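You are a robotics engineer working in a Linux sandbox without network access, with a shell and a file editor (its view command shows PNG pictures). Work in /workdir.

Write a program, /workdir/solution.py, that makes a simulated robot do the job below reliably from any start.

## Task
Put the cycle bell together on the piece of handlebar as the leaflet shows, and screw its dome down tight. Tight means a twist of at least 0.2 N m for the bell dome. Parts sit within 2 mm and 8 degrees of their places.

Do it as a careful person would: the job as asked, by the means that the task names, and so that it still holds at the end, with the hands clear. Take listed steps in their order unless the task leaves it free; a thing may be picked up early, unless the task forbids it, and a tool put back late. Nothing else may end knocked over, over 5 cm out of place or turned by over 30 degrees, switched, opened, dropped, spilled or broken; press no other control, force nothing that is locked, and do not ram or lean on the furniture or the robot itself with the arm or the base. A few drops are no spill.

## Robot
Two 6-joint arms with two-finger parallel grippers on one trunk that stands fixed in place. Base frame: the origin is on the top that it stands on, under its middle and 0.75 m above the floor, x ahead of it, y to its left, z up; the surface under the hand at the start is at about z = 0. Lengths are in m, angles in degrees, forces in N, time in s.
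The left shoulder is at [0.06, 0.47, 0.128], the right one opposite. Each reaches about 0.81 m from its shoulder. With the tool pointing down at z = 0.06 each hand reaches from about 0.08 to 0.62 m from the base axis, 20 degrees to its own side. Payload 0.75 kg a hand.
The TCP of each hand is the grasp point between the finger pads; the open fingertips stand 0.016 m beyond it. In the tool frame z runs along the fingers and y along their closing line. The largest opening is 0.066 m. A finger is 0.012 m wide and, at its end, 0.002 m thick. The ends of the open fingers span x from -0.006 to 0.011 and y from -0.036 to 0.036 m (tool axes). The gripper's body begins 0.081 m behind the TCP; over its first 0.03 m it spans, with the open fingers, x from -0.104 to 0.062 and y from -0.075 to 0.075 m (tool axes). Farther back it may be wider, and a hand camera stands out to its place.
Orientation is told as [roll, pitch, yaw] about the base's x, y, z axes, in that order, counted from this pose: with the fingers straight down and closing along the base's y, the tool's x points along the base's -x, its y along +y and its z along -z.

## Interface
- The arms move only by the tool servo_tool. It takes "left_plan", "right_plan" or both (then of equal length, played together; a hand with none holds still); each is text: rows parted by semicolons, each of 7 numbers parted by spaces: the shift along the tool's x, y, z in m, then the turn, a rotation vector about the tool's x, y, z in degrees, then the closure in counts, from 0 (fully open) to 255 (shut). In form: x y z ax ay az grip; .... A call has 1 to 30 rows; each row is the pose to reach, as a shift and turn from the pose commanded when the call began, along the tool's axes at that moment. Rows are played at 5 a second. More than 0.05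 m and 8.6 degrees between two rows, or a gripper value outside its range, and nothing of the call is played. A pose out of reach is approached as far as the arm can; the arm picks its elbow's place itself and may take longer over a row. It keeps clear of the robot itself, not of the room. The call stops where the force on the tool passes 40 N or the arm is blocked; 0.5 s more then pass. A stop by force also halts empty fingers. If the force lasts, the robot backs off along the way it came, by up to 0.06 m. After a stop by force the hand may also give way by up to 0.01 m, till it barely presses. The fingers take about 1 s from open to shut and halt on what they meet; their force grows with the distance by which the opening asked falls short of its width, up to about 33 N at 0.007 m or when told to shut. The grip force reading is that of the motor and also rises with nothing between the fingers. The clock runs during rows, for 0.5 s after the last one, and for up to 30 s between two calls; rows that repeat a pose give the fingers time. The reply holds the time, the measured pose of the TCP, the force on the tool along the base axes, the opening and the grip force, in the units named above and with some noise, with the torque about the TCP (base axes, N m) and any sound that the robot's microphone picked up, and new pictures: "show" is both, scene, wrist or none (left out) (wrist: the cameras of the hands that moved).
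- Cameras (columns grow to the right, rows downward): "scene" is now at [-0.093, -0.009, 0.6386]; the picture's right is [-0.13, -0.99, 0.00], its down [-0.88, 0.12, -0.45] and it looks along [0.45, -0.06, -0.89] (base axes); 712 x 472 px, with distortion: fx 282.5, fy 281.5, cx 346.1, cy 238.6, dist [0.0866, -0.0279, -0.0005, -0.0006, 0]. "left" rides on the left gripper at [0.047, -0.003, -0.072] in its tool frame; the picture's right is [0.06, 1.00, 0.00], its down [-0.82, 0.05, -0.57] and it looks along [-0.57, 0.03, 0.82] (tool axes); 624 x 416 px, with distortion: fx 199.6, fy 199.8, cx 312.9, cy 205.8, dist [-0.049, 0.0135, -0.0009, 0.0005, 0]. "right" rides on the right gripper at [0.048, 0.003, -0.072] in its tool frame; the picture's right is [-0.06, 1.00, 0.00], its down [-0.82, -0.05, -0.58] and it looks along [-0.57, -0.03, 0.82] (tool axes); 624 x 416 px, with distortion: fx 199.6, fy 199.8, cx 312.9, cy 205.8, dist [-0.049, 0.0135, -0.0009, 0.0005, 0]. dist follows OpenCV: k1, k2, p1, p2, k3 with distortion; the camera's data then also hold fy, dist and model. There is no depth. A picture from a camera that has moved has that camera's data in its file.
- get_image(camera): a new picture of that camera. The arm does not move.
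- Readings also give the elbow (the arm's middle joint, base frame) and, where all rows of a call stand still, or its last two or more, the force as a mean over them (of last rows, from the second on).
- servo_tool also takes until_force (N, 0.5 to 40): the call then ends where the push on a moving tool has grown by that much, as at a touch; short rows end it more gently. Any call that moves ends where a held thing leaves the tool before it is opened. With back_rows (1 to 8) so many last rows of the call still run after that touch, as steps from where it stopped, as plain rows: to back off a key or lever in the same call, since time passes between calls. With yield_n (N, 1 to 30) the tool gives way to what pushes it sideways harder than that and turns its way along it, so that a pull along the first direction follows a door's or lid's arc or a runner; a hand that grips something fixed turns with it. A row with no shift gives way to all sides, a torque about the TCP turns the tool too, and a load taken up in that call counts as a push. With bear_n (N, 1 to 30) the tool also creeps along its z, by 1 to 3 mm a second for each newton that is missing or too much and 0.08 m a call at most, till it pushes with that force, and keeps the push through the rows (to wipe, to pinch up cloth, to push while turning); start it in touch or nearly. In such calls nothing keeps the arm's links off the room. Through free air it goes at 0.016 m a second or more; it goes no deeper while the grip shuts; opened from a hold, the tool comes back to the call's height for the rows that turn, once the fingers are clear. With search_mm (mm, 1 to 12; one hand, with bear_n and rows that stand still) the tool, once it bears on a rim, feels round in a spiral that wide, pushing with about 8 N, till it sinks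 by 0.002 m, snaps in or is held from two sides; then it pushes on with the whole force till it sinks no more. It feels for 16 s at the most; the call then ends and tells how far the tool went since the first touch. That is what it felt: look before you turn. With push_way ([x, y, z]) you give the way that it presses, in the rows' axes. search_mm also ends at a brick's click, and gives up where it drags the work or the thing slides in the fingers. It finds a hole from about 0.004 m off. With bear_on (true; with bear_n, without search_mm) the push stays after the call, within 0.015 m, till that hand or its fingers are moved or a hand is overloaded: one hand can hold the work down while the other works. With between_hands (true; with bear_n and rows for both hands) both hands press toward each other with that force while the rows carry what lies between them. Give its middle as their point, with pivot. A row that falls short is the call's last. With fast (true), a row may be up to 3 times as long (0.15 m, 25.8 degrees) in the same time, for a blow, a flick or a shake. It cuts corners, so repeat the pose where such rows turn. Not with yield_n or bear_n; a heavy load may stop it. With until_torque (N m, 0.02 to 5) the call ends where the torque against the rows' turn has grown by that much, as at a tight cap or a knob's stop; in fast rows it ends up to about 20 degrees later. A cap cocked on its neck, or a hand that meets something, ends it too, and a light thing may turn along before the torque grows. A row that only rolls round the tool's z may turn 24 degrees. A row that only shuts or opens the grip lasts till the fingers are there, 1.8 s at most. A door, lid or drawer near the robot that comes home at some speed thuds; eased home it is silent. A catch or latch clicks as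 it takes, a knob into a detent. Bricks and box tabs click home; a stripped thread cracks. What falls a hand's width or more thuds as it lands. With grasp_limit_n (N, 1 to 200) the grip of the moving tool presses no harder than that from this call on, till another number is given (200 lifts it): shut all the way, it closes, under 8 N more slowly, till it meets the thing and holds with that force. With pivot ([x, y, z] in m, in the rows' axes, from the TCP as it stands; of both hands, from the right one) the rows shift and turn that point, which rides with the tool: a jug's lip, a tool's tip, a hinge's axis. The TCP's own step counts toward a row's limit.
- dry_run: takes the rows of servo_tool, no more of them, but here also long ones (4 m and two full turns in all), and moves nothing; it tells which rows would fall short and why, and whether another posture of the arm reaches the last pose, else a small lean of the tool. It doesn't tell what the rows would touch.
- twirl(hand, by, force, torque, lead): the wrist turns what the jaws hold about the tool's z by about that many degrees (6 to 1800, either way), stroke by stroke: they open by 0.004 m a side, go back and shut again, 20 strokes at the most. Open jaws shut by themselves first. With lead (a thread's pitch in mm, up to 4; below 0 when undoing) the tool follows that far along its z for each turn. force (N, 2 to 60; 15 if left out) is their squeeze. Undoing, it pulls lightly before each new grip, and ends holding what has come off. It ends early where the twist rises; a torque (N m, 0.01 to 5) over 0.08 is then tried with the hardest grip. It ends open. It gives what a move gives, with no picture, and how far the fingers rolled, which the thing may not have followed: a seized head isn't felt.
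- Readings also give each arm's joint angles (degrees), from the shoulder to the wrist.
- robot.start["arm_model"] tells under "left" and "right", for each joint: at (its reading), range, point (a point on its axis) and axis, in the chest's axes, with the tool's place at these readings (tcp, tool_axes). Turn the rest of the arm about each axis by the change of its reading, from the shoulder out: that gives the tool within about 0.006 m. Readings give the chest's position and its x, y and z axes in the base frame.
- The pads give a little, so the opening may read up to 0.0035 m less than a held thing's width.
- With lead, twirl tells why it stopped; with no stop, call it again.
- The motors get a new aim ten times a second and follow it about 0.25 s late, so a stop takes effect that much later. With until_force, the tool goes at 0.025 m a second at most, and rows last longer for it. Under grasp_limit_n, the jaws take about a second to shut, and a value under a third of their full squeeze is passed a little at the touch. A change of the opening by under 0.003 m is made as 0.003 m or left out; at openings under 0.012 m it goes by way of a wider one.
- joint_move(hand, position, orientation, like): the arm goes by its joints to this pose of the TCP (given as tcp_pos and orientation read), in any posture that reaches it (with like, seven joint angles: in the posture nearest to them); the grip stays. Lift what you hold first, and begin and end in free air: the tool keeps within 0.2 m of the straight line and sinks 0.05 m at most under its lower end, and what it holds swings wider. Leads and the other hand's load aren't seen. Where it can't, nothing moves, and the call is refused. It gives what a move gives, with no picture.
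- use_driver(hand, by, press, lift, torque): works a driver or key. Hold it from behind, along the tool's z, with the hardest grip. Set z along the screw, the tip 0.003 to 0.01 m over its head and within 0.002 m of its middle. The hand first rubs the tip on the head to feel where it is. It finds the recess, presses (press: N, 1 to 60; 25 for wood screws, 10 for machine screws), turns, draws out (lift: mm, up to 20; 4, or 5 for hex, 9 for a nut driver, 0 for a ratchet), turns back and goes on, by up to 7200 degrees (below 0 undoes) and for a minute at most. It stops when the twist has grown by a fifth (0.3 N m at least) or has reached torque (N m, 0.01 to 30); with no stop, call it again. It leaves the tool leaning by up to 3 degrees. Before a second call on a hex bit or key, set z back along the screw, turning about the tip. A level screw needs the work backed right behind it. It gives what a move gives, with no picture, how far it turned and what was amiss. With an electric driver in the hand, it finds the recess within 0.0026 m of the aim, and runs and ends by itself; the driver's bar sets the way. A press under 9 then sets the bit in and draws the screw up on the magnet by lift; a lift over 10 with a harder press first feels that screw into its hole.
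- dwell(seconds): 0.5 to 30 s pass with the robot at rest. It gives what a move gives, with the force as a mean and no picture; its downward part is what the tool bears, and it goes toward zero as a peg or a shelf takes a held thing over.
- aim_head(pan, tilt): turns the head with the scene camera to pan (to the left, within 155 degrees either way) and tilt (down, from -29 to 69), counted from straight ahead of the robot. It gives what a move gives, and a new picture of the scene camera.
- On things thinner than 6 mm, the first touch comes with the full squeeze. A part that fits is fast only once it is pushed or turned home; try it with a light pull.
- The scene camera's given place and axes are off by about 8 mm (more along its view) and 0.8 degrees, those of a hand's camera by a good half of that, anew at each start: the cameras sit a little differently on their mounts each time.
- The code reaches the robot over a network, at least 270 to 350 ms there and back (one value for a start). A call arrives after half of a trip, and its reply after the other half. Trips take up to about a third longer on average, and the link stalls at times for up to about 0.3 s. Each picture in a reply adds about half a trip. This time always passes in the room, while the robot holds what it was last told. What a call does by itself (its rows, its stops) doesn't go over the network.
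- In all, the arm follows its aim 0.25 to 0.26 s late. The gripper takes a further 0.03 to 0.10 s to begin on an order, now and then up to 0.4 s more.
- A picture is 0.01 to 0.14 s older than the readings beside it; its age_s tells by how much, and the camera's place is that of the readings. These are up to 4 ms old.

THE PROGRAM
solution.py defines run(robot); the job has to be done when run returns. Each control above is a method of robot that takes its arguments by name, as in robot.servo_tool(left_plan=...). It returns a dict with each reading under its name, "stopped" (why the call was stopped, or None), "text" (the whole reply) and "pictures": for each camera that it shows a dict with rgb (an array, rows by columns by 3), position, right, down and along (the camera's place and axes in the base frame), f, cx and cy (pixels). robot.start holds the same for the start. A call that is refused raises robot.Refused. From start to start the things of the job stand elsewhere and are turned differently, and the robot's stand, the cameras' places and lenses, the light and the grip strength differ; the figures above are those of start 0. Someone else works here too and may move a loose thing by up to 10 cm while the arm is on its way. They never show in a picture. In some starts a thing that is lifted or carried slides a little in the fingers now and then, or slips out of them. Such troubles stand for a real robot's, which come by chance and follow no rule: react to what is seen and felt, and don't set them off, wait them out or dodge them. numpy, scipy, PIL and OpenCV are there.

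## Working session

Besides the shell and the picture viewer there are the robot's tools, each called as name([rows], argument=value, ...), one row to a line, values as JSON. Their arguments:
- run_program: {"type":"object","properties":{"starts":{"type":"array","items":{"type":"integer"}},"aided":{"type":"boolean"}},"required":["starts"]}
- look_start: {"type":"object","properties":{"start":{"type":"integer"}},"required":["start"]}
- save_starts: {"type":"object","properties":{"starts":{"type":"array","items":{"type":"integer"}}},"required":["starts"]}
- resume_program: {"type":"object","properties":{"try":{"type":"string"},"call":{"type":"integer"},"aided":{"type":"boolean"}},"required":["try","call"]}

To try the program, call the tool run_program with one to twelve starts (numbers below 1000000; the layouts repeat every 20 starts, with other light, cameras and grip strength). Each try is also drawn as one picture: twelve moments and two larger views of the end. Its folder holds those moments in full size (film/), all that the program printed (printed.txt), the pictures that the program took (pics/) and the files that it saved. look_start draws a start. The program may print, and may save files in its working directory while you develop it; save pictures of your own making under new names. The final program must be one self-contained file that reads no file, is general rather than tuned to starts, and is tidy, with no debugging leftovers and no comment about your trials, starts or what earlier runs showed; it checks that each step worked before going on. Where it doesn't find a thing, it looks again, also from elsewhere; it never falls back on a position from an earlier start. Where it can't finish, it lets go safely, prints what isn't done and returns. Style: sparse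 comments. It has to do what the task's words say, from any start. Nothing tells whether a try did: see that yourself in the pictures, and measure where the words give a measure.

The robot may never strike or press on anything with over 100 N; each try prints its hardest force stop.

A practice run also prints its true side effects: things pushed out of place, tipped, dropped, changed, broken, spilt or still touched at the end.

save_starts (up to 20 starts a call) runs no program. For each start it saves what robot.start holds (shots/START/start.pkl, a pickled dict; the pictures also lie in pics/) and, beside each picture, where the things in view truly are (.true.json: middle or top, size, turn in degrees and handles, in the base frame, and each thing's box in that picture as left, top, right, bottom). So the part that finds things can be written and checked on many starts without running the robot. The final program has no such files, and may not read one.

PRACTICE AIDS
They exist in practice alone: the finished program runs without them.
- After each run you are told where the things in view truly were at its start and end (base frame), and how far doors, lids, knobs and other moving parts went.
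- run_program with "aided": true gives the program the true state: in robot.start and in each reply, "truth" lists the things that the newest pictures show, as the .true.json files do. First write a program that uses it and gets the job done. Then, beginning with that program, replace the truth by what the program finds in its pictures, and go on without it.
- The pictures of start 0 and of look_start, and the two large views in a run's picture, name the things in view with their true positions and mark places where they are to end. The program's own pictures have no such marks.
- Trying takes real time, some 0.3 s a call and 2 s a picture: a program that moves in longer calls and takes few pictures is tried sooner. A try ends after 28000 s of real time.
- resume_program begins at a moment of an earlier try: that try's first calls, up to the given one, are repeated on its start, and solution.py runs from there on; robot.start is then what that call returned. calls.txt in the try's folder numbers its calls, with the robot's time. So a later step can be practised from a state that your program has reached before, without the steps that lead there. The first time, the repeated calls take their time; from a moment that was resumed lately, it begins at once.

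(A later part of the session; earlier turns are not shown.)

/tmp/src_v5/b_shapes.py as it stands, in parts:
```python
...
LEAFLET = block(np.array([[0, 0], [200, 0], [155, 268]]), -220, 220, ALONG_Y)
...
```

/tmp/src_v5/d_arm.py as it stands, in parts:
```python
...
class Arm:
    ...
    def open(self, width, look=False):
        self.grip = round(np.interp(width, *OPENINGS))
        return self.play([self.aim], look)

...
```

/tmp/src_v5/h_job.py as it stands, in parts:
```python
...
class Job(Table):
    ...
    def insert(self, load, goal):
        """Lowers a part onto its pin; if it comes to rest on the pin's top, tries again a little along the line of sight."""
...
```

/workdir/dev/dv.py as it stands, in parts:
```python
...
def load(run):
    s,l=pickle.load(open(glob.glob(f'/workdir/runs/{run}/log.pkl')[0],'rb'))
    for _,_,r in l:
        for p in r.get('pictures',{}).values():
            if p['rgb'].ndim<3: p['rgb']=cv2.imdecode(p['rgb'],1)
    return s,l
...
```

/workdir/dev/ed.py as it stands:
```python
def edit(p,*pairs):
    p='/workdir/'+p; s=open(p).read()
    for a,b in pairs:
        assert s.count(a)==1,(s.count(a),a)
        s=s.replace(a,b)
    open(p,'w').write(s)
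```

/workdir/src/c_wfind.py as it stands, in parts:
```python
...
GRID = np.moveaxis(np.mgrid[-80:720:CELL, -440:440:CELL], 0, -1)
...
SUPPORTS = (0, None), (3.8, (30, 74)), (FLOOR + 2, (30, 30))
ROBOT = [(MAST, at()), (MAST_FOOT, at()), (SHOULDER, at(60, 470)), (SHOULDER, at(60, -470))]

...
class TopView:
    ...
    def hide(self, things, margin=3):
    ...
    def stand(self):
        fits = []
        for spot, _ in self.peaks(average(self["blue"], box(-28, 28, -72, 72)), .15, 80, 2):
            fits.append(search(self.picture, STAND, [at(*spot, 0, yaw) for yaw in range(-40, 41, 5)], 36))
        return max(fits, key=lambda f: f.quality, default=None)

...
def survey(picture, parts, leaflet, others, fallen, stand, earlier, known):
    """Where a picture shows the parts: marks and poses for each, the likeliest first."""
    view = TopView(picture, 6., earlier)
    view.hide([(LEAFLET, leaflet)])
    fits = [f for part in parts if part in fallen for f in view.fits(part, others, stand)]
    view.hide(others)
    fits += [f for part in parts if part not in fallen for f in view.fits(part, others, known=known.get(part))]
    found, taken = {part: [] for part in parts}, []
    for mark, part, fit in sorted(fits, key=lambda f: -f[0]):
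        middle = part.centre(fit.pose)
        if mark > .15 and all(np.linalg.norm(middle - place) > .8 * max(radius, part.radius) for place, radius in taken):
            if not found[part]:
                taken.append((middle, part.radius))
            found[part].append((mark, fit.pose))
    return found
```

```bash
cd /workdir; cat src/h_job.py
```

```text
# ---------------------------------------------------------------- the job

RELAY_COST = 4
HOVER = POST_TOP + 12
# A part let go this far above its place slides home by itself.
SLIDE = 2.5
# The dome's thread takes about three turns.
THREAD, STROKE = 1080, 150
TIGHT, ENOUGH = .2, .5


class Job(Table):
    def __init__(self, robot):
        super().__init__(robot)
        self.load = self.lost_at = None
        self.turned, self.twist = 0., 0.
        # Whether the bell has been checked since anything last came near it.
        self.checked = True

    # ------------------------------------------------------------ choosing how

    def free_spots(self, part):
        things = [thing._replace(margin=4) for thing in self.obstacles(None, part)]
        ring = np.concatenate([np.c_[circle(r, n=36), np.full(36, 2)] for r in np.linspace(0, part.radius + 32, 6)])
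        spots = [at(x, y) for x in range(125, 420, 35) for y in range(-210, 211, 35)]
        spots = [spot for spot in spots if crowding(apply(spot, ring), things) < .5]
        return sorted(spots, key=lambda spot: max(gap(spot, at(*shoulder(hand))) for hand in SIDE))

    def plan(self, part):
        """The best way to bring a part to its place, or else to lay it down so that it is nearer to that. Tells which."""
        place, holds, starts, ends = self.places[part], holds_on(part), [], []
        for arm in self.arms:
            starts.append(options(arm, part, place, self.obstacles(arm, part), holds))
            found = options(arm, part, self.stand_for(arm) @ raised(part.goal, SLIDE), self.obstacles(arm, part, 4),
                            [hold for hold in holds if hold.mounts], [SPARE_TO_LET_GO], HOVER - part.goal[2, 3])
            ends.append({hold: end._replace(cost=end.cost + hold.blindness) for hold, end in found.items()})
        direct = cheapest([way._replace(cost=way.cost + (arm.stand is None))
                           for arm, way in zip(self.arms, map(best_way, self.arms, starts, ends))])
        # What fell onto the bell is taken off first, so that the parts under it can be checked.
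        best = direct if self.checked or place[2, 3] < 35 else NOWHERE
        things = self.obstacles(None, part, 12)
        for rest in sorted(part.rests, key=turns_to_stand):
            turns = turns_to_stand(rest)
            goals = [righting_holds(part, turns)] * 2 if turns else ends
            goals = [{hold: found[hold] for hold in shortlist(found, part, rest)} for found in goals]
            floor = RELAY_COST + sum(min([o.cost for found in ways for o in found.values()], default=NO_WAY)
                                     for ways in (starts, goals))
            for k, spot in enumerate(self.free_spots(part)[:24:2]):
                for pose in part.headings(rest, 30):
                    if best.cost < floor + 1 + k:
                        break
                    there = cheapest([best_way(arm, found, laying_down(arm, part, spot @ pose, things, found))
                                      for arm, found in zip(self.arms, starts)])
                    if there.cost + 15 * turns < best.cost:
                        onward = cheapest([best_way(arm, options(arm, part, spot @ pose, things, found), found)
                                           for arm, found in zip(self.arms, goals)])
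                        best = cheapest([best, there._replace(cost=there.cost + RELAY_COST + onward.cost)])
        if best.cost >= NO_WAY:
            self.fallen.add(part)
            raise Trouble("no hand can take the %s where it lies" % part.name)
        note(" plan", best.arm.hand, "final" if best is direct else "RELAY to tilt %d" % tilt_of(best.end.pose), best.cost, tuple(best.hold.grip), "lean", best.hold.lean, "open", best.start.opening, "costs", best.start.cost, best.end.cost, best.end.pose[:2, 3])
        return best, best is direct

    def choose(self, part):
        """Plans, and plans again after the chosen hand has had a close look."""
        if part in self.fallen:
            self.examine(part)
            return self.plan(part)
        inspected = None
        for _ in range(5):
            way, final = self.plan(part)
            if way.arm is inspected:
                break
            arm, before = way.arm, self.places[part]
            self.take_turn(arm)
            expected = self.places[part]
            tool = at(*(expected - before)[:2, 3]) @ way.start.tool
            arm.open(min(WIDE, way.start.opening + 10))
            self.travel(arm, arm.within_reach(backed(tool, 85 / abs(tool[2, 2]))))
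            if not self.note_places(arm.picture(), arm, part):
                del self.places[part]
                self.fallen.add(part)
                raise Trouble("the %s is not where it was seen" % part.name)
            inspected = arm if gap(self.places[part], expected) < 30 else None
        return way, final

    # ------------------------------------------------------------ picking and laying down

    def close_in(self, arm, tool, within=1.2):
        for k in range(8):
            done = arm.move(tool, .6 if k else 1.5)
            miss = (arm.tool - tool)[:3, 3]
            note("  at", miss, arm.reply[arm.hand + "_wrist_force"])
            if np.hypot(*miss[:2]) < within + .15 * k and -2.5 < miss[2] < 1 + .15 * k + 2 * arm.bears:
                return
            if not done or arm.push > 20 or k and (np.hypot(*miss[:2]) > 5 or arm.bears and miss[2] > 5):
                break
        raise Trouble("the %s hand does not get to its place" % arm.hand)

    def pick(self, part, way):
        self.take_turn(way.arm)
        arm, pose, hold = way.arm, way.start.pose, inv(way.start.pose) @ way.start.tool
        planned = apply(inv(hold), way.hold.grip[:3]) - TIP
        arm.open(way.start.opening)
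        self.travel(arm, arm.within_reach(backed(pose @ hold, 32)))
        pose = self.refit(arm, part, pose, 12)
        arm.move(backed(pose @ hold, 10), 5, look=True)
        pose = self.refit(arm, part, pose, 6)
        for _ in range(3):
            self.close_in(arm, pose @ hold)
            arm.relax()
            load = Load(arm, part, way.hold, pose)
            self.fallen.add(part)
            arm.shut(look=True)
            load.look(first=True)
            miss = load.contact - planned
            note("  width", arm.width, arm.reply[arm.hand + "_finger_force"], "miss", miss)
            if load.quality > .25 and abs(miss[0]) < 3 and miss[2] < 2.5:
                break
            arm.open(way.start.opening, look=True)
            pose = self.refit(arm, part, load.pose, 6)
        else:
            raise Trouble("the %s gives no good grip" % part.name)
        self.load = load
        del self.places[part]
        arm.move(raised(arm.tool, 20) if pose[2, 3] > 35 else backed(arm.tool, 20), 4, look=True)
        load.look()
        return load

    def let_go(self, arm, upward):
        self.load = None
        arm.relax()
        arm.open(min(WIDE, arm.width + 1 + SPARE_TO_LET_GO))
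        near, far = [raised(arm.tool, by) if upward else backed(arm.tool, by) for by in (12, 30)]
        arm.follow(arm.line(arm.tool, near, 1.5) + arm.line(near, arm.within_reach(far), 8))

    def put_down(self, load, pose, look=True):
        arm, part = load.arm, load.part

        def over(tool, height):
            return raised(tool, height - clearance(tool, load.points()))

        self.travel(arm, over(load.tool_for(pose), 14), load, look)
        if look:
            load.look()
        arm.move(over(load.tool_for(pose), 8), 2)
        for _ in range(4):
            if clearance(arm.tool, load.points()) > .8 and not arm.bears:
                arm.move(over(arm.tool, -.5), 1.2, touch=True)
        note("  down", clearance(arm.tool, load.points()), part.lowest(load.pose), tilt_of(load.pose), arm.reply[arm.hand + "_wrist_force"])
        if not load.is_held:
            raise Trouble("the %s slipped out" % part.name)
        self.places[part] = at(*(load.pose - pose)[:2, 3]) @ pose
        if look and tilt_of(pose) < 1 and part.lowest(load.pose) < 2.5:
            self.fallen.discard(part)
        self.let_go(arm, False)

    def set_aside(self, load):
        """Lays a part down on a free spot, as it is held."""
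        arm, part = load.arm, load.part
        if gap(load.pose, arm.stand) < 45:
            arm.move(arm.within_reach(raised(arm.tool, max(0, HOVER - part.lowest(load.pose)))), 3, touch=True)
        things, hold = self.obstacles(arm, part, 12), Hold(load.hold.grip, 0)
        hold.pose, tipped = inv(load.held), frame(load.pose[:3, :3])
        spots = sorted(self.free_spots(part), key=lambda spot: gap(spot, load.pose))[:12]
        for rest, falls in [(rest, False) for rest in part.rests] + [(raised(tipped, -part.lowest(tipped)), True)]:
            for spot in spots:
                poses = [spot @ pose @ twin for pose, twin in product(part.headings(rest, 30), part.twins)]
                best = min((option(arm, hold, pose, things, SPARES, 20, falls) for pose in poses), key=lambda o: o.cost)
                if best.cost < (NO_WAY if falls else 7):
                    return self.put_down(load, best.pose, look=False)
        raise Trouble("there is no room for the %s" % part.name)

    # ------------------------------------------------------------ mounting

    def offset(self, load, goal):
        """Looks; gives the goal in the base frame and the held part's shift and turn from it."""
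        load.look(free=(load.pose - goal)[2, 3] > max(load.part.entry - 7, 3))
        stand = self.sight(load.arm, load)
        seen = inv(stand) @ load.pose
        note("  offset", (seen - goal)[:3, 3], untwist(inv(goal) @ seen)[3:], "over entry", (seen - goal)[2, 3] - load.part.entry, load.arm.reply[load.arm.hand + "_wrist_force"])
        return stand @ goal, (seen - goal)[:3, 3], np.linalg.norm(untwist(inv(goal) @ seen)[3:])

    def line_up(self, load, goal):
        """Brings a part to just over its pin; gives the goal in the base frame and the part's height over it."""
        arm, part = load.arm, load.part
        for k in range(9):
            target, shift, askew = self.offset(load, goal)
            tool, aside, over = load.tool_for(raised(target, SLIDE)), np.hypot(*shift[:2]), shift[2] - part.entry
            crowded = crowding(apply(tool, gripper_points(round(arm.width))), self.obstacles(arm, part, 1))
            if load.quality < .2 or strain(arm, tool) + crowded >= NO_WAY or tilt_of(tool @ DOWN) > 50:
                raise Trouble("the %s sits badly in the fingers" % part.name)
            if aside < .4 + .06 * k and .5 < over < 7 and askew < 2.5 or aside < 2 and over < -3:
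                break
            height = over if over > 10 and (aside > 4 or askew > 5) else np.clip(over - 1, 2.5, 7)
            arm.move(load.tool_for(raised(target, part.entry + height)), .5 if abs(over - height) < 3 else 2, look=True)
        return target, shift[2]

    def insert(self, load, goal):
        """Lowers a part onto its pin; if it comes to rest on the pin's top, tries again a little along the line of sight."""
        arm, entry = load.arm, load.part.entry
        self.travel(arm, arm.within_reach(load.tool_for(raised(arm.stand @ goal, HOVER - goal[2, 3]))), load)
        sight = unit((inv(arm.stand) @ arm.tool)[:2, 0])
        for nudge in (0, 0, 1, -1):
            target, height = self.line_up(load, at(*sight * nudge) @ goal)
            for _ in range(5):
                inside = height < entry - 2.5
                lower, step = (-1, 1.5) if inside else (max(entry - 6, -1), .6)
                arm.move(load.tool_for(raised(target, lower)), step, look=True, touch=True)
                target, (_, _, height), _ = self.offset(load, goal)
                if height < 1.2 or arm.push > 12 and inside or arm.bears and (height > entry - 2.5 or inside and height < 4.5):
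                    break
            if height < max(entry - 7, min(4.5, entry - 2.5)):
                return
            note("  NOT IN")
            arm.move(raised(arm.tool, entry + 5 - height), 1.5, look=True, touch=True)
        raise Trouble("the %s does not go onto its pin" % load.part.name)

    def mount(self, part):
        near, self.lost_at = self.lost_at, None
        self.checked = self.checked and near is None or not self.seated
        self.seek(part, near)
        for _ in range(6):
            way, final = self.choose(part)
            if final and not self.checked:
                self.verify()
                way, final = self.choose(part)
            way.hold.failures += 1
            load = self.pick(part, way)
            if final:
                self.checked = False
                goal = min([part.goal @ twin for twin in part.twins], key=lambda g: abs(wrap(yaw_of(g) - yaw_of(way.end.pose))))
                self.insert(load, goal)
                self.let_go(load.arm, True)
                self.seated[part] = goal
                self.fallen.discard(part)
                return
            self.put_down(load, way.end.pose)
            way.hold.failures -= 1
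        raise Trouble("the %s could not be brought into a good grip" % part.name)

    # ------------------------------------------------------------ checking and straightening

    def review(self, arm, part, yaw):
        """Looks at the bell with the hand turned to yaw; gives the poses on the stand of the part and the lever, where seen."""
        point = apply(arm.stand, (-8, 0, 60))
        spins = wrap(yaw - arm.heading(point) + np.array([0, 25, -25]))
        arm.open(WIDE)
        picture = self.look_at(arm, point, (50, 65, 85), spins, False)
        stand, seen = self.sight(arm), {}
        for other in {part, LEVER} if picture else ():
            goal, axes = stand @ self.seated[other], level_axes(other.shape, stand @ self.seated[other])
            axes[:2, 3] = goal[:2, 3]
            sigma = (.7, .7, 2, 2, 4 if part is LEVER else 2, 12) if other is part else (.3, .3, .5, .5, .5, 12)
            yaws = range(-30, 31, 10) if other is LEVER else range(-75, 91, 15) if other is STRIKER else [0]
            starts = [raised(goal, z) @ at(yaw=turned) for z in ((0, 4) if other is part else (0,)) for turned in yaws]
            others = self.fixtures(stand, other)[1:]
            fit = max([picture.fit(other.shape, start, sigma, (4, 3, 2, 2), others, axes=axes) for start in starts], key=evidence)
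            note("  RESULT", other.name, (fit.pose - goal)[:3, 3], untwist(inv(goal) @ fit.pose)[3:], fit.quality, fit.seen)
            if fit.quality > .3 and fit.seen > 15:
                seen[other] = inv(stand) @ fit.pose
        return seen

    def straighten(self, part, seen):
        """Turns a part on its pin, from where it is seen to its place."""
        goal, ways = self.seated[part], []
        askew = wrap(yaw_of(seen) - yaw_of(goal), part.period)
        for arm in self.arms:
            things, pose = self.obstacles(arm, part, 5), self.stand_for(arm) @ goal @ at(yaw=askew)
            holds = [hold for hold in holds_on(part) if abs(hold.lean) <= 36 and hold.grip.handle == (part is LEVER)]
            for hold, start in options(arm, part, pose, things, holds).items():
                end = option(arm, hold, start.pose @ at(yaw=-askew), things, SPARES[1:], 20)
                ways.append(Way(start.cost + end.cost + (arm.stand is None), arm, hold, start, end))
        cost, arm, hold, start, _ = cheapest(ways)
        note(" STRAIGHTEN", part.name, askew, cost, hold and (hold.grip, hold.lean))
        if cost >= NO_WAY:
            raise Trouble("the %s cannot be reached to be turned" % part.name)
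        place = inv(self.stand_for(arm)) @ start.pose
        self.take_turn(arm)
        arm.open(start.opening)
        self.travel(arm, arm.within_reach(backed(arm.stand @ place @ hold.pose, 25)))
        arc = [place @ at(yaw=-yaw) @ hold.pose for yaw in np.linspace(0, askew, int(abs(askew) / 3) + 3)]
        stand = self.sight(arm)
        self.close_in(arm, stand @ arc[0])
        arm.shut(8)
        arm.follow([arm.solve(stand @ tool) for tool in arc], touch=True)
        # The open hand finds its place more exactly; closing there centres the part.
        arm.open(hold.grip.width + SPARES[1], look=True)
        self.close_in(arm, self.sight(arm) @ arc[-1], .5)
        arm.shut(8)
        self.let_go(arm, False)

    def verify(self):
        """Sees that the part last put on is down on its pin and that all stands straight."""
        part, down = PARTS[len(self.seated) - 1], False
        # The lever lies tipped on its pin till the bridge is on, and the height of the flat bridge is hard to see.
        high, tipped = (4.5, 9) if part in (LEVER, BRIDGE) else (2.5, 6)
        for yaw, allowed in ((0, 4.5), (70, 5), (-70, 5.5), (0, 6), (180, 6.5), (0, 7)):
            arm = min(self.arms, key=lambda a: gap(a.tool, self.stand) + 1000 * (a.stand is None))
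            seen = self.review(arm, part, yaw)
            down = down or part in seen and seen[part][2, 3] < part.goal[2, 3] + high and tilt_of(seen[part]) < tipped
            if not down and yaw == -70 and self.turned == 0:
                del self.seated[part]
                self.fallen.add(part)
                self.lost_at = self.stand[:3, 3]
                raise Trouble("the %s is not seated" % part.name)
            askew = [p for p in (LEVER, STRIKER) if p in seen and abs(wrap(yaw_of(seen[p]) - yaw_of(p.goal), p.period)) > allowed]
            if down and askew:
                self.straighten(askew[0], seen[askew[0]])
            elif down and part in seen and LEVER in seen:
                self.checked = True
                return
        raise Trouble("the parts are not seen to sit straight")

    # ------------------------------------------------------------ screwing

    def over_dome(self, arm, stand, height):
        """The tool's pose at the start of a stroke, with its fingertips at a height on the dome as it was put on."""
        pose = stand @ raised(DOME.goal, height + TIP[2]) @ DOWN
        return pose @ at(yaw=-STROKE - arm.solve(pose)[5])

    def tighten(self, arm):
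        """Turns on in small steps with the hardest grip, till it is enough or the pads slip; gives the greatest twist felt."""
        arm.shut()
        twists = [min(arm.torque, 0.)]
        while len(twists) < 24 and max(twists) - .15 < twists[-1] < ENOUGH and arm.aim[5] < JOINT_HIGH[5]:
            arm.roll(arm.aim[5] + 1.2, .6)
            twists.append(arm.torque)
        note("   tighten", np.array(twists))
        return max(twists)

    def screw(self):
        arm = max(self.arms, key=lambda a: slack(a.solve(self.over_dome(a, self.stand, 25))))
        self.take_turn(arm)
        arm.open(WIDE)
        self.travel(arm, arm.within_reach(self.over_dome(arm, arm.stand, 34)))
        drag = .1
        for _ in range(8):
            depth = 6 - min(self.turned, THREAD) / 450
            arm.move(self.over_dome(arm, self.sight(arm), depth + 14), 4, look=True)
            self.close_in(arm, self.over_dome(arm, self.sight(arm), depth))
            arm.relax()
            arm.shut(18)
            if abs(arm.width - 58) > 3:
                raise Trouble("the dome is not in the fingers")
            arm.relax(press=4 if self.turned < 400 else 1)
            start = arm.joints[5]
            free = arm.roll(STROKE, 10, until_torque=.2)
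            self.turned += arm.joints[5] - start
            note("  stroke", self.turned, arm.width, arm.reply[arm.hand + "_finger_force"], "tip", apply(inv(arm.stand) @ arm.tool, [0, 0, 15.7]), arm.torque)
            if free and self.turned < THREAD + 100:
                drag = np.clip(arm.torque, .05, .15)
            elif self.turned > THREAD / 2:
                self.twist = self.tighten(arm) - drag
            else:
                # Stiff this early, the dome sits askew on its thread: it is turned back to start again.
                start = arm.joints[5]
                arm.roll(-STROKE, 10, until_torque=.4)
                self.turned = max(0, self.turned + arm.joints[5] - start)
            if self.twist < TIGHT:
                arm.relax()
            arm.open(WIDE)
            arm.move(arm.within_reach(raised(arm.tool, 20)), 4)
            if self.twist > TIGHT + .1:
                return
            arm.roll(-STROKE, 20)
        raise Trouble("the dome does not come tight")

    # ------------------------------------------------------------ the whole

    def recover(self):
        """Frees the hands after a step that did not work."""
        load = self.load
        if load is not None:
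            load.arm.relax()
            if load.is_held:
                self.set_aside(load)
            else:
                self.load, self.lost_at = None, load.pose[:3, 3]
        for arm in self.arms:
            if arm.tool[2, 3] < 130 and (load is None or arm.grip == 255):
                arm.relax()
                if arm.grip == 255 and load is None:
                    arm.open(min(WIDE, arm.width + 8))
                arm.move(arm.within_reach(backed(arm.tool, 30)), 4, touch=True)

    def persist(self, step, *what, tries=14):
        """Repeats a step until it works; tells whether it did."""
        for k in range(tries):
            try:
                if k:
                    self.recover()
                note("=====", step.__name__, *[p.name for p in what])
                step(*what)
                return True
            except Exception as trouble:
                note("TROUBLE", trouble if isinstance(trouble, Trouble) else "CRASH " + _tb.format_exc())
                print("Trouble: %s." % trouble)
        return False

    def assemble(self, part):
        while part not in self.seated:
            self.mount(PARTS[len(self.seated)])
        self.verify()

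    def retire(self):
        if self.load is not None:
            self.let_go(self.load.arm, True)
        for arm in self.arms:
            self.park(arm)

    def work(self):
        undone = ["put on the " + part.name for part in PARTS] + ["screw the dome tight", "see that all sits straight"]
        steps = [(self.assemble, part) for part in PARTS] + [(self.screw,), (self.verify,)]
        if self.persist(self.find_stand, tries=2):
            while steps and self.persist(*steps.pop(0)):
                undone.pop(0)
        if undone:
            self.persist(self.recover, tries=2)
        self.persist(self.retire, tries=3)
        if undone:
            print("Not done: %s." % "; ".join(undone))
        else:
            print("The bell is together; its dome took a twist of %.2f N m." % self.twist)


def run(robot):
    Job(robot).work()
```

```bash
cd /workdir; cat /tmp/s1.py; cat /tmp/pj.py; ls -d runs/* 2>/dev/null | tail -5; ls | head -50; cat src/a_base.py
```

```text
exec(open('/tmp/pj.py').read())
for n in ('005','050','097','140','169','191'):
    p=picfile(f'runs/040_start4216/pics/{n}_scene'); v=TopView(p); L=v.leaflet()
    if n=='005': v.hide([(LEAFLET,L)],7); st=v.stand().pose
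    print(n,p.rgb.mean().round(),[(round(float(m),2),q[:2,3].round().tolist()) for m,q in survey(p,[DOME,REST],L,[(STAND,st)],set(),st,None,{})[DOME]])
exec(open('/workdir/dev/dv.py').read())
def picfile(f):
    d=json.load(open(f+'.json')); d['rgb']=cv2.imread(f+'.png')[...,::-1]; return Picture(d)
runs/040_start4215
runs/040_start4216
runs/040_start4217
runs/040_start4218
runs/040_start4219
__pycache__
dev
pics
runs
shots
solution.py
src
start0
"""Assembles the cycle bell. Lengths are in mm and angles in degrees; poses are 4 x 4 matrices."""
from collections import namedtuple
from functools import lru_cache
from itertools import product

import cv2
import numpy as np
from scipy.optimize import least_squares
from scipy.spatial.transform import Rotation


# ---------------------------------------------------------------- poses and kinematics

def frame(rotation=None, place=(0, 0, 0)):
    pose = np.eye(4)
    if rotation is not None:
        pose[:3, :3] = rotation
    pose[:3, 3] = place
    return pose


def inv(pose):
    return frame(pose[:3, :3].T, -pose[:3, :3].T @ pose[:3, 3])


def turn(x=0., y=0., z=0.):
    return cv2.Rodrigues(np.radians(np.array([x, y, z], float)))[0]


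def twist(v):
    return frame(turn(*v[3:]), v[:3])


def untwist(pose):
    return np.r_[pose[:3, 3], Rotation.from_matrix(pose[:3, :3]).as_rotvec(degrees=True)]


def at(x=0., y=0., z=0., yaw=0.):
    return frame(turn(z=yaw), (x, y, z))


def raised(pose, by):
    return at(z=by) @ pose


def backed(pose, by):
    return pose @ at(z=-by)


def apply(pose, points):
    return np.asarray(points, float) @ pose[:3, :3].T + pose[:3, 3]


def unit(v):
    return v / np.maximum(np.linalg.norm(v, axis=-1, keepdims=True), 1e-12)


def wrap(angle, period=360):
    return (angle + period / 2) % period - period / 2


def yaw_of(pose):
    return np.degrees(np.arctan2(pose[1, 0] - pose[0, 1], pose[0, 0] + pose[1, 1]))


def tilt_of(pose):
    return np.degrees(np.arccos(np.clip(pose[2, 2], -1, 1)))


def gap(a, b):
    return np.linalg.norm(a[:2, 3] - b[:2, 3])


DOWN = frame(np.diag([-1., 1., -1.]))
SIDE = {"left": 1, "right": -1}
UPPER_ARM = np.array([59.5, 0, 300])
FOREARM, HAND = 300., 200.
# The upper arms are kept from leaning far back, where the room is not seen.
JOINT_LOW = np.array([-170, -20, 27, -150, 14, -168])
JOINT_HIGH = np.array([170, 68, 165, 150, 121, 168])


def shoulder(hand):
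    return np.array([60, 470 * SIDE[hand], 128.])


def forward(hand, q):
    upper = turn(z=q[0]) @ turn(y=q[1])
    fore = upper @ turn(y=q[2])
    tool = fore @ turn(z=q[3]) @ turn(y=q[4]) @ turn(z=q[5])
    return frame(tool, shoulder(hand) + upper @ UPPER_ARM + FOREARM * fore[:, 2] + HAND * tool[:, 2])


def inverse(hand, pose):
    """Joint angles for a tool pose; out of reach, those of the stretched arm."""
    wrist = pose[:3, 3] - HAND * pose[:3, 2] - shoulder(hand)
    upper, kink = np.linalg.norm(UPPER_ARM), np.arctan2(UPPER_ARM[0], UPPER_ARM[2])
    bend = np.arccos(np.clip((wrist @ wrist - upper ** 2 - FOREARM ** 2) / (2 * upper * FOREARM), -1, 1))
    lift = np.arctan2(np.hypot(*wrist[:2]), wrist[2]) - np.arctan2(FOREARM * np.sin(bend), upper + FOREARM * np.cos(bend))
    q = np.degrees([np.arctan2(wrist[1], wrist[0]), lift - kink, bend + kink])
    m = (turn(z=q[0]) @ turn(y=q[1] + q[2])).T @ pose[:3, :3]
    return np.r_[q, np.degrees([np.arctan2(m[1, 2], m[0, 2]), np.arccos(np.clip(m[2, 2], -1, 1)), np.arctan2(m[2, 1], -m[2, 0])])]


def slack(q):
    """How far the joints are from their nearest limit."""
    return min((q - JOINT_LOW).min(), (JOINT_HIGH - q).min())
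```

```bash
cd /workdir; cat src/c_vision.py; cat src/f_load.py; cat dev/drop.py; cat dev/check.py
```

```text
# ---------------------------------------------------------------- fitting shapes to pictures

Fit = namedtuple("Fit", "pose quality seen information")


class Picture:
    """A picture with its lens, the camera's pose, and what is known to block the view."""

    def __init__(self, data):
        self.rgb = np.asarray(data["rgb"], np.float32)
        self.focal = np.array([data["f"], data.get("fy", data["f"])])
        self.centre = np.array([data["cx"], data["cy"]])
        self.dist = np.array(data.get("dist", np.zeros(5)), float)
        u, _, vt = np.linalg.svd(np.array([data["right"], data["down"], data["along"]]).T)
        self.camera = frame(u @ vt, np.array(data["position"]) * 1000)
        self.blocked = np.zeros(self.rgb.shape[:2], bool)

    def project(self, points):
        """Pixels of points given in the camera's frame."""
        z = np.maximum(points[..., 2], 1e-3)
        x, y = points[..., 0] / z, points[..., 1] / z
        k1, k2, p1, p2, k3 = self.dist
        r = np.minimum(x * x + y * y, 4)
        g = 1 + r * (k1 + r * (k2 + r * k3))
        bent = [x * g + 2 * p1 * x * y + p2 * (r + 2 * x * x), y * g + p1 * (r + 2 * y * y) + 2 * p2 * x * y]
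        return np.stack(bent, -1) * self.focal + self.centre

    def pixels(self, points):
        return self.project(apply(inv(self.camera), points))

    def rays(self, pixels):
        matrix = np.array([[self.focal[0], 0, self.centre[0]], [0, self.focal[1], self.centre[1]], [0, 0, 1]])
        flat = cv2.undistortPoints(np.asarray(pixels, float).reshape(-1, 1, 2), matrix, self.dist)[:, 0]
        return np.c_[flat, np.ones(len(flat))] @ self.camera[:3, :3].T

    def ground(self, pixels, z=0.):
        rays, eye = self.rays(pixels), self.camera[:3, 3]
        return eye + rays * ((z - eye[2]) / np.minimum(rays[:, 2:], -1e-3))

    def shows(self, points):
        local = apply(inv(self.camera), points)
        pixels = self.project(local)
        ok = (local[:, 2] > 15) & (abs(local[:, :2]) < 2 * local[:, 2:]).all(1)
        ok &= (pixels > 4).all(1) & (pixels < np.array(self.blocked.shape[::-1]) - 5).all(1)
        ok[ok] = ~self.blocked[tuple(np.round(pixels[ok, ::-1]).astype(int).T)]
        return ok

    def block_fingers(self, mount, width):
        mask = np.zeros(self.blocked.shape, np.uint8)
        for side in (-1, 1):
            edge = self.project(apply(inv(mount), finger_corners(width, side)[[0, 1, 2, 3, 4, 5, 7]]))
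            far = self.centre[0] + side * 900
            rest = [[edge[-1, 0], 900], [far, 900], [far, edge[0, 1] - 25], edge[0] + [side * 60, -8]]
            cv2.fillPoly(mask, [np.round(np.r_[edge, rest]).astype(np.int32)], 1)
        self.blocked = cv2.dilate(mask, cv2.getStructuringElement(cv2.MORPH_ELLIPSE, (5, 5))) > 0

    def outline(self, shape, pose, others=()):
        """The visible edge samples of a shape: indices, pixels and outward normals."""
        eye = self.camera[:3, 3]
        i, along, across = shape.visible(apply(inv(pose), eye))
        points = apply(pose, shape.points[i])
        ok = self.shows(points)
        for other, place in others:
            ok[ok] = ~other.hides(apply(inv(place), eye), apply(inv(place), points[ok]), shrink=-1.)
        i = i[ok]
        pixels, ahead, beside = [self.pixels(apply(pose, shape.points[i] + .1 * d)) for d in (0, along[ok], across[ok])]
        normals = unit(ahead - pixels)[:, ::-1] * [1, -1]
        return i, pixels, normals * np.sign((normals * (beside - pixels)).sum(1))[:, None]

    def contrast(self, shape, i, pixels, normals, reach):
        """Each sample's edge strength at offsets along its normal."""
        offsets = np.arange(-reach - 1.5, reach + 1.6, .5)
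        grid = pixels[:, None] + offsets[:, None] * normals[:, None]
        along = (normals[:, ::-1] * [-.8, .8])[:, None]
        colours = sum(cv2.remap(self.rgb, (grid + k * along).astype(np.float32), None, cv2.INTER_CUBIC,
                                borderMode=cv2.BORDER_REPLICATE) for k in (-1, 0, 1)) / 3
        v = (colours * shape.cue[i, None]).sum(2)
        step = (v[:, :-4] + v[:, 1:-3] - v[:, 3:-1] - v[:, 4:]) / 2
        return offsets[2:-2], np.where(shape.signed[i, None] > 0, step, abs(step))

    def match(self, shape, pose, reach, others=()):
        """Edges found near those of a shape: indices, pixels, normals and weights (0 where none is found)."""
        i, pixels, normals = self.outline(shape, pose, others)
        if not len(i):
            return i, pixels, normals, np.zeros(0)
        offsets, step = self.contrast(shape, i, pixels, normals, reach)
        inner = step[:, 1:-1]
        peak = (inner >= step[:, :-2]) & (inner > step[:, 2:]) & (inner > 4)
        best = np.where(peak, np.sqrt(abs(inner)) / (1 + (offsets[1:-1] / reach) ** 2), 0).argmax(1)
        rows = np.arange(len(i))
        a, b, c = [step[rows, best + k] for k in range(3)]
        shift = (offsets[best + 1] + .25 * (a - c) / np.minimum(a - 2 * b + c, -1e-6)) * peak[rows, best]
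        return i, pixels + shift[:, None] * normals, normals, shape.weight[i] * b * b / (b * b + 100) * peak[rows, best]

    def best_shift(self, shape, pose, reach, others=()):
        """The shift in pixels at which a shape's outline agrees best with the picture, and how well."""
        i, pixels, normals = self.outline(shape, pose, others)
        if len(i) < 12:
            return np.zeros(2), 0.
        offsets, step = self.contrast(shape, i, pixels, normals, int(reach * 1.5))
        shifts = np.mgrid[-reach:reach + 1, -reach:reach + 1].reshape(2, -1).T
        k = np.clip(np.round((shifts @ normals.T - offsets[0]) * 2).astype(int), 0, len(offsets) - 1)
        score = np.tanh(cv2.dilate(step, np.ones((1, 3))) / 15)[np.arange(len(i)), k] @ shape.weight[i] / shape.weight[i].sum()
        return shifts[score.argmax()], score.max()

    def strength(self, shape, pose):
        """The mean contrast right on a shape's outline."""
        return self.contrast(shape, *self.outline(shape, pose), 0)[1].max(1).mean()

    def lined_up(self, shape, pose, reach, others=()):
        """The pose moved level to where the shape's outline agrees best with the picture, and how well it does."""
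        for within in (reach, reach // 3 + 1):
            shift, score = self.best_shift(shape, pose, within, others)
            point = apply(pose, shape.middle)
            pose = frame(None, self.ground(self.pixels(point) + shift, point[2])[0] - point) @ pose
        return pose, score

    def fit(self, shape, guess, sigma, reaches=(4, 3, 2, 2), others=(), start=None, axes=None):
        """The pose that fits the edges best, given a guess and its spread (or covariance) along its own or the given axes."""
        axes = guess if axes is None else axes
        local = inv(axes) @ guess
        x = np.zeros(6) if start is None else untwist(inv(axes) @ start @ inv(local))
        prior = np.linalg.inv(sigma if np.ndim(sigma) == 2 else np.diag(np.square(sigma)))
        for reach in reaches:
            i, pixels, normals, weights = self.match(shape, axes @ twist(x) @ local, reach, others)
            if np.count_nonzero(weights) < 8:
                return Fit(guess, 0., 0., np.zeros((6, 6)))

            def misses(v):
                return ((self.pixels(apply(axes @ twist(v) @ local, shape.points[i])) - pixels) * normals).sum(1)

            slopes = np.array([(misses(x + .01 * e) - misses(x)) / .01 for e in np.eye(6)]).T
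            for _ in range(3):
                miss = misses(x)
                weighted = slopes.T * weights / (1 + (5 * miss / reach) ** 2)
                x = x - np.linalg.solve(weighted @ slopes + prior, weighted @ miss + prior @ x)
        seen = shape.weight[i].sum()
        return Fit(axes @ twist(x) @ local, weights @ (abs(misses(x)) < .8) / seen, seen, weighted @ slopes)


# ---------------------------------------------------------------- a part in the fingers

class Load:
    def __init__(self, arm, part, hold, pose):
        self.arm, self.part, self.hold = arm, part, hold
        self.held = inv(arm.tool) @ pose
        self.held[1, 3] -= self.contact[1]
        self.settled, self.quality = self.held, 0.

    @property
    def pose(self):
        return self.arm.tool @ self.held

    @property
    def contact(self):
        """The middle of the grip, from the fingertips along the tool's axes."""
        return apply(self.held, self.hold.grip[:3]) - TIP

    @property
    def is_held(self):
        return self.arm.grip == 255 and self.arm.width > 1.5

    def tool_for(self, pose):
        return pose @ inv(self.held)

    def points(self):
        return np.r_[gripper_points(round(self.arm.width)), apply(self.held, self.part.shape.skin)]

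    def look(self, first=False, free=True):
        """Sees how the part sits in the fingers now; unless it is on its pin, it may have slid."""
        if not self.is_held or abs(self.arm.width - self.hold.grip.width + 1) > 3.5:
            raise Trouble("the %s is not properly in the fingers" % self.part.name)
        tool, picture, shape = self.arm.tool, self.arm.picture(), self.part.shape
        pads, guess = tool @ frame(None, TIP - [0, 0, 3]), tool @ self.settled
        fit = picture.fit(shape, guess, (1.2, .5, 1.5, 1.5, 2.5, 5) if first else (.7, .4, .7, .7, 1.5, 3), axes=pads)
        slides = [np.zeros(6)] + [sign * v for v in np.diag([3., 0, 3, 0, 14, 12])[[0, 2, 4, 5]] for sign in (-1, 1)]
        if fit.quality < .35:
            slides += [2 * v for v in slides[1:]]
        starts = [pads @ twist(v) @ inv(pads) @ guess for v in slides]
        slid = max([picture.fit(shape, guess, (3, .5, 2, 1.5, 10, 12), (6, 4, 3, 2, 2), start=start, axes=pads)
                    for start in starts], key=evidence)
        note("   held", untwist(inv(pads) @ fit.pose @ inv(guess) @ pads), fit.quality, "loose", untwist(inv(pads) @ slid.pose @ inv(guess) @ pads), slid.quality)
        has_slid = free and slid.quality > max(.3, fit.quality * 1.15 + .05) and slid.seen > .6 * fit.seen
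        note("   SLID") if has_slid else None
        fit = slid if has_slid else fit
        self.held, self.quality = inv(tool) @ fit.pose, fit.quality
        if has_slid or first:
            self.settled = self.held



_DROPS={}
_travel=Table.travel
def _drop_travel(self,arm,target,load=None,look=True):
    rng=_DROPS.setdefault('rng',np.random.default_rng(int(sum(self.robot.start['left_tcp_pos'])*1e4+np.asarray(self.robot.start['pictures']['scene']['rgb'],float).sum())%100000))
    if 'which' not in _DROPS: _DROPS['which']=[PARTS[k] for k in DROP] if isinstance(DROP,tuple) else [PARTS[k] for k in rng.choice(5,DROP,replace=False)]
    if load is not None and load.part in _DROPS['which']:
        _DROPS['which'].remove(load.part)
        path=route(arm,target,load.points(),self.obstacles(arm,load.part))
        n=max(1,int(len(path)*rng.uniform(.05,.9)))
        arm.follow(path[:n]); note('DROP',load.part.name,load.pose[:3,3],'stand',arm.stand[:2,3])
        arm.open(min(WIDE,arm.width+12)); arm.shut()
        raise Trouble('the %s hand was stopped on its way'%arm.hand)
    return _travel(self,arm,target,load,look)
Table.travel=_drop_travel
import sys,glob,pickle,re,numpy as np
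N={'red thumb lever':('lev',(-24,-3,54),-90,360),'cream gear wheel':('gea',(0,-15,51),0,0),'blue gear bridge':('bri',(-9.5,-8.5,59.5),-34.4,180),'bell striker':('str',(0,0,60),90,180),'bell dome':('dom',(0,0,68),0,0)}
for d in sorted(sum([glob.glob(f'/workdir/runs/{a}*') for a in sys.argv[1:]],[])):
    s,l=pickle.load(open(d+'/log.pkl','rb')); notes=open(d+'/notes.txt').read()
    H={n:[] for n in N}
    for i,(_,_,r) in enumerate(l):
        for t in r.get('truth') or []:
            if t['name'] in N: H[t['name']].append((i+1,np.array(t['centre'])*1000,t['yaw'],t.get('tilt',0)))
    out=d.split('/')[-1]
    if H['bell dome']:
        S=H['bell dome'][-1][1]*[1,1,0]
        for n,(k,c,y,p) in N.items():
            def err(h): return np.linalg.norm(h[1]-S-c),((h[2]-y+p/2)%p-p/2 if p else 0),h[3]
            if not H[n]: continue
            ok=[e[0]<(4 if k=='dom' else 2.1) and abs(e[1])<=8 and e[2]<8 for e in map(err,H[n])]
            since=H[n][max([j+1 for j,o in enumerate(ok) if not o]+[0])][0] if ok[-1] else -1
            first=next((H[n][j][0] for j,o in enumerate(ok) if o),-1)
            e=err(H[n][-1]); out+=' |%s %.1f %+d t%d @%d%s'%(k,*e,first,'' if since==first else '/%d'%since)
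    F=max(np.linalg.norm(r[h+'_wrist_force']) for _,_,r in l for h in ('left','right') if h+'_wrist_force' in r)
    tw=re.findall(r'tighten \[([^]]*)\]',notes); tw=[max(map(float,t.split())) for t in tw]
    print(out,'F%.0f'%F,tw,*['%s:%d'%(k,notes.count(k)) for k in ('NOT IN','SLID','STRAIGHTEN','RELAY','TROUBLE','STOPPED','examined','REPLY') if notes.count(k)>(k=='STOPPED')])
```

```bash
cd /workdir; cat > /tmp/z.py <<'E'
import json,glob,numpy as np
for s in range(20):
    f=glob.glob(f'shots/{s}/pics/*scene*.true.json') or glob.glob(f'shots/{s}/**/*scene*.true.json',recursive=True)
    T=json.load(open(f[0]))
    T=T if isinstance(T,list) else T.get('things',T)
    P={t['name']:np.array(t.get('centre',t.get('top',t.get('middle'))))*1000 for t in T}
    st=[v for k,v in P.items() if 'handlebar' in k or 'stand' in k or 'bell base' in k]
    if s==0: print({k:v.round().tolist() for k,v in P.items()})
    S=st[0]
    d=sorted((round(float(np.linalg.norm((v-S)[:2]))),k[:14]) for k,v in P.items())
    print(s,S[:2].round(),[x for x in d if x[0]>230])
E
python3 /tmp/z.py; cat runs/040_start4216/printed.txt | head -20
```

```text
{'red thumb lever': [385.0, 186.0, 8.0], 'cream gear wheel': [201.0, 150.0, 5.0], 'blue gear bridge': [416.0, -118.0, 3.0], 'bell striker': [354.0, -156.0, 11.0], 'bell dome': [306.0, 148.0, 15.0], 'striker rest': [335.0, -230.0, 10.0], 'bell leaflet': [644.0, -34.0, 133.0], 'scrap tray': [370.0, 520.0, 13.0]}
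Trouble: the dome has moved.
The bell is together; its dome took a twist of 0.49 N m.Traceback (most recent call last):
  File "/tmp/z.py", line 9, in <module>
    S=st[0]
      ~~^^^
IndexError: list index out of range
```

```bash
cd /workdir; cat > /tmp/z.py <<'E'
import sys,glob,pickle,numpy as np,json
for s in range(20):
    f=glob.glob(f'shots/{s}/**/*scene*.true.json',recursive=True)
    T=json.load(open(f[0]))
    T=T if isinstance(T,list) else T.get('things',T)
    P={t['name']:np.array(t.get('centre',t.get('top',t.get('middle'))))*1000 for t in T}
    S=None
    for d in sorted(glob.glob('runs/03[138]_start*')):
        if int(d.split('start')[1])%20==s:
            st,l=pickle.load(open(d+'/log.pkl','rb'))
            h=[t for _,_,r in l for t in r.get('truth') or [] if t['name']=='bell dome']
            S=np.array(h[-1]['centre'])*1000; break
    if S is None: print(s,'none'); continue
    d=sorted((round(float(np.linalg.norm((v-S)[:2]))),k[:14],v[:2].round().tolist()) for k,v in P.items())
    print(s,S[:2].round(),[x for x in d if x[0]>260])
E
python3 /tmp/z.py
```

```text
0 [375. -20.] [(269, 'bell leaflet', [644.0, -34.0]), (540, 'scrap tray', [370.0, 520.0])]
1 [375.  30.] [(285, 'bell leaflet', [646.0, 118.0])]
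2 [325.  30.] [(297, 'bell dome', [331.0, -267.0])]
3 [275. -20.] []
4 [375.  30.] [(270, 'bell leaflet', [644.0, 5.0])]
5 [325.  30.] [(540, 'scrap tray', [320.0, 570.0])]
6 [275. -70.] []
7 [375.  30.] [(287, 'bell striker', [391.0, -257.0])]
8 [375.  30.] [(264, 'bell leaflet', [637.0, -6.0])]
9 [375. -20.] [(264, 'bell leaflet', [639.0, -20.0])]
10 [225. -20.] []
11 [225.  30.] [(540, 'scrap tray', [220.0, 570.0]), (617, 'cracked seal', [315.0, 640.0]), (776, 'pump leaflet', [488.0, 760.0])]
12 none
13 none
14 none
15 none
16 none
17 none
18 none
19 [225.  30.] [(540, 'scrap tray', [220.0, 570.0])]
```

```bash
cd /workdir; cp -r src /tmp/src_v6; cat dev/ed.py | head -20; python3 - <<'E'
import sys; sys.path.insert(0,'dev')
from ed import edit
edit('src/c_wfind.py',
("""ROBOT = [""","""# The parts are sought this far about the stand; beyond lie other people's things.
WORKPLACE = 440
ROBOT = ["""),
("""    view.hide([(LEAFLET, leaflet)])
    fits =""","""    view.free &= np.linalg.norm(GRID - stand[:2, 3], axis=2) < WORKPLACE
    view.hide([(LEAFLET, leaflet)])
    fits ="""))
E
cat dev/build.sh; dev/build.sh; OMP_NUM_THREADS=1 python3 /tmp/s1.py; cat dev/dv.py; cat dev/replay.py; cat runs/039_start3107/printed.txt; sed -n '140,200p' runs/039_start3107/calls.txt | cut -c1-110
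```

```text
def edit(p,*pairs):
    p='/workdir/'+p; s=open(p).read()
    for a,b in pairs:
        assert s.count(a)==1,(s.count(a),a)
        s=s.replace(a,b)
    open(p,'w').write(s)
#!/bin/bash
# build.sh [RUNDIR N [EXPERIMENT.py]]
cd /workdir
if [ -n "$3" ]; then sed '/^# DEV/,$d' runs/$1/solution.py | grep -v '^RESUME=' > solution.py; cat $3 >> solution.py; else cat src/*.py > solution.py; fi
[ -n "$1" ] && echo "RESUME=('$1',$2)" >> solution.py
cat dev/hook.py >> solution.py; python3 -m py_compile solution.py
005 81.0 [(0.36, [142.0, -77.0])]
050 81.0 [(0.53, [147.0, -71.0])]
097 81.0 [(0.5, [146.0, -71.0])]
140 81.0 [(0.46, [146.0, -72.0])]
169 81.0 [(0.45, [146.0, -70.0])]
191 81.0 [(0.31, [140.0, -79.0])]
import sys,glob,pickle,json
sys.path.insert(0,'/workdir/dev')
for f in sorted(glob.glob('/workdir/src/*.py')): exec(compile(open(f).read(),f,'exec'),globals())
from util import sheet,crop,views,grid
np.set_printoptions(precision=2,suppress=True,linewidth=220)
def note(*a): print(*[('%.2f'%x if isinstance(x,float) else x) for x in a])
def load(run):
    s,l=pickle.load(open(glob.glob(f'/workdir/runs/{run}/log.pkl')[0],'rb'))
    for _,_,r in l:
        for p in r.get('pictures',{}).values():
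            if p['rgb'].ndim<3: p['rgb']=cv2.imdecode(p['rgb'],1)
    return s,l
def draw(pic,items,centre,w=120,h=100,s=4,label=None,reach=None):
    u=pic.pixels(np.array(centre,float)).astype(int); x0=int(np.clip(u[0]-w//2,0,pic.rgb.shape[1]-w)); y0=int(np.clip(u[1]-h//2,0,pic.rgb.shape[0]-h))
    im=crop(np.clip(pic.rgb,0,255).astype('uint8'),x0,y0,w,h,s,label,1.15)
    for (shape,pose),col in zip(items,((0,255,0),(255,255,0),(0,255,255),(255,0,255))*3):
        for p in pic.outline(shape,pose)[1]: cv2.circle(im,tuple(np.round((p-[x0,y0]+.5)*s*8-4).astype(int).tolist()),5,col,-1,cv2.LINE_AA,3)
        if reach:
            m=pic.match(shape,pose,reach)
            for p in m[1][m[3]>0]: cv2.circle(im,tuple(np.round((p-[x0,y0]+.5)*s*8-4).astype(int).tolist()),5,(255,0,255),-1,cv2.LINE_AA,3)
    return im
def read_tool(r,h): return frame(Rotation.from_euler('xyz',r[h+'_orientation'],degrees=True).as_matrix(),np.array(r[h+'_tcp_pos'])*1000)@DOWN
NAMES={'red thumb lever':'lever','cream gear wheel':'gear','blue gear bridge':'bridge','bell striker':'striker','bell dome':'dome','striker rest':'rest','bell leaflet':'leaflet'}
def truth(k):
    out={}
    for c in ('left','right','scene'):
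        for t in json.load(open(f'/workdir/shots/{k%20}/pics/000_{c}.true.json'))['things']:
            if t['name'] in NAMES: out[NAMES[t['name']]]=(np.array(t['centre'])*1000,t['yaw'])
    return out
def scene_of(k):
    s,l=load('01[12]_start%d'%(20+k))
    return Picture([r for _,_,r in l if 'scene' in r.get('pictures',{})][-1]['pictures']['scene'])
def true_poses(k):
    t=truth(k); out={}
    for n,(c,y) in t.items(): out[n]=at(c[0],c[1],0,y)
    if 'lever' in out: out['lever']=out['lever']@at(0,5,0,84.4)
    return out
def drop_views():
    out=[]
    for run in sorted(glob.glob('/workdir/runs/016_*')):
        s,l=load(run.split('/')[-1])
        for _,_,r in l:
            if 'cam' in r:
                name,hand,cam,mount,width,stand,t=r['cam']; p=Picture(r['pictures'][hand]); p.camera=cam; p.block_fingers(mount,width)
                out.append((run[-3:],name,p,stand,t))
    return out
import pickle,glob,cv2,numpy as np,types
class Done(BaseException): pass
def replay(run,upto=None,patch=None,src=None,quiet=True):
    """Runs a try's program on its logged replies; returns its namespace with JOB."""
    d=glob.glob(f'/workdir/runs/{run}')[0]
    start,log=pickle.load(open(d+'/log.pkl','rb'))
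    code=open(src or d+'/solution.py').read().split('\n# DEV')[0]
    ns={'note':(lambda *a:None) if quiet else (lambda *a:print('[%d]'%R.n,*a)),'print':lambda *a:None}
    class R:
        n=0
        class Refused(Exception): pass
        def __getattr__(s,name):
            def f(**k):
                if R.n>=min(len(log),upto or 1e9): raise Done()
                o=log[R.n]; R.n+=1
                if o[0]!=name: print('differs at',R.n); raise Done()
                r=o[2]
                return {**r,'pictures':{c:{**p,'rgb':cv2.imdecode(p['rgb'],1)} for c,p in r.get('pictures',{}).items()}}
            return f
    R.start=start
    exec(compile(code,d+'/solution.py','exec'),ns); ns['R']=R; ns['LOG']=log
    if patch: patch(ns)
    ns['JOB']=ns['Job'](R())
    try: ns['JOB'].work()
    except Done: pass
    return ns
Trouble: the gear wheel has moved.
Trouble: the right hand was stopped on its way.
Trouble: the striker was not found.
Trouble: the striker is not where it was seen.
Trouble: the striker is not where it was seen.
Trouble: the striker was not found.
Trouble: the striker is not where it was seen.
Trouble: the striker is not where it was seen.
Trouble: the striker was not found.
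Trouble: the striker is not where it was seen.
Trouble: the striker was not found.
Trouble: the striker was not found.
Trouble: the striker is not where it was seen.
Trouble: the striker is not where it was seen.
Trouble: the striker was not found.
Not done: put on the striker; put on the dome; screw the dome tight; see that all sits straight.
140 415.9 s servo_tool
141 418.6 s servo_tool
142 423.5 s servo_tool
143 428.4 s servo_tool
144 430.3 s servo_tool
145 431.7 s aim_head
146 438.6 s servo_tool
147 443.5 s servo_tool
148 445.0 s servo_tool
149 455.2 s servo_tool
150 458.0 s servo_tool
151 469.2 s servo_tool
152 472.5 s servo_tool
153 484.4 s servo_tool
154 485.9 s servo_tool
155 488.0 s servo_tool
156 493.0 s servo_tool
157 494.1 s servo_tool
158 507.1 s servo_tool
159 508.2 s servo_tool
160 509.5 s servo_tool
161 514.2 s servo_tool
162 525.9 s servo_tool
163 527.2 s servo_tool
164 532.1 s servo_tool
165 533.8 s servo_tool
166 540.2 s servo_tool
167 543.7 s servo_tool
168 552.6 s servo_tool
169 556.0 s servo_tool
170 563.5 s servo_tool
171 568.4 s servo_tool
172 569.5 s servo_tool
173 576.0 s servo_tool
174 579.6 s servo_tool
175 588.0 s servo_tool
176 591.5 s servo_tool
177 599.7 s servo_tool
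178 601.0 s servo_tool
179 605.9 s servo_tool
180 607.7 s servo_tool
181 616.8 s servo_tool
182 620.4 s servo_tool
183 626.0 s servo_tool
184 629.5 s servo_tool
185 639.7 s servo_tool
186 644.7 s servo_tool
187 646.2 s servo_tool
188 651.5 s servo_tool
189 655.0 s servo_tool
190 661.8 s servo_tool
191 665.3 s servo_tool
192 669.5 s servo_tool
193 671.1 s aim_head
194 681.5 s aim_head
195 691.4 s aim_head
196 701.2 s aim_head
197 709.7 s servo_tool
198 715.0 s servo_tool
199 716.1 s servo_tool
200 729.5 s servo_tool
```

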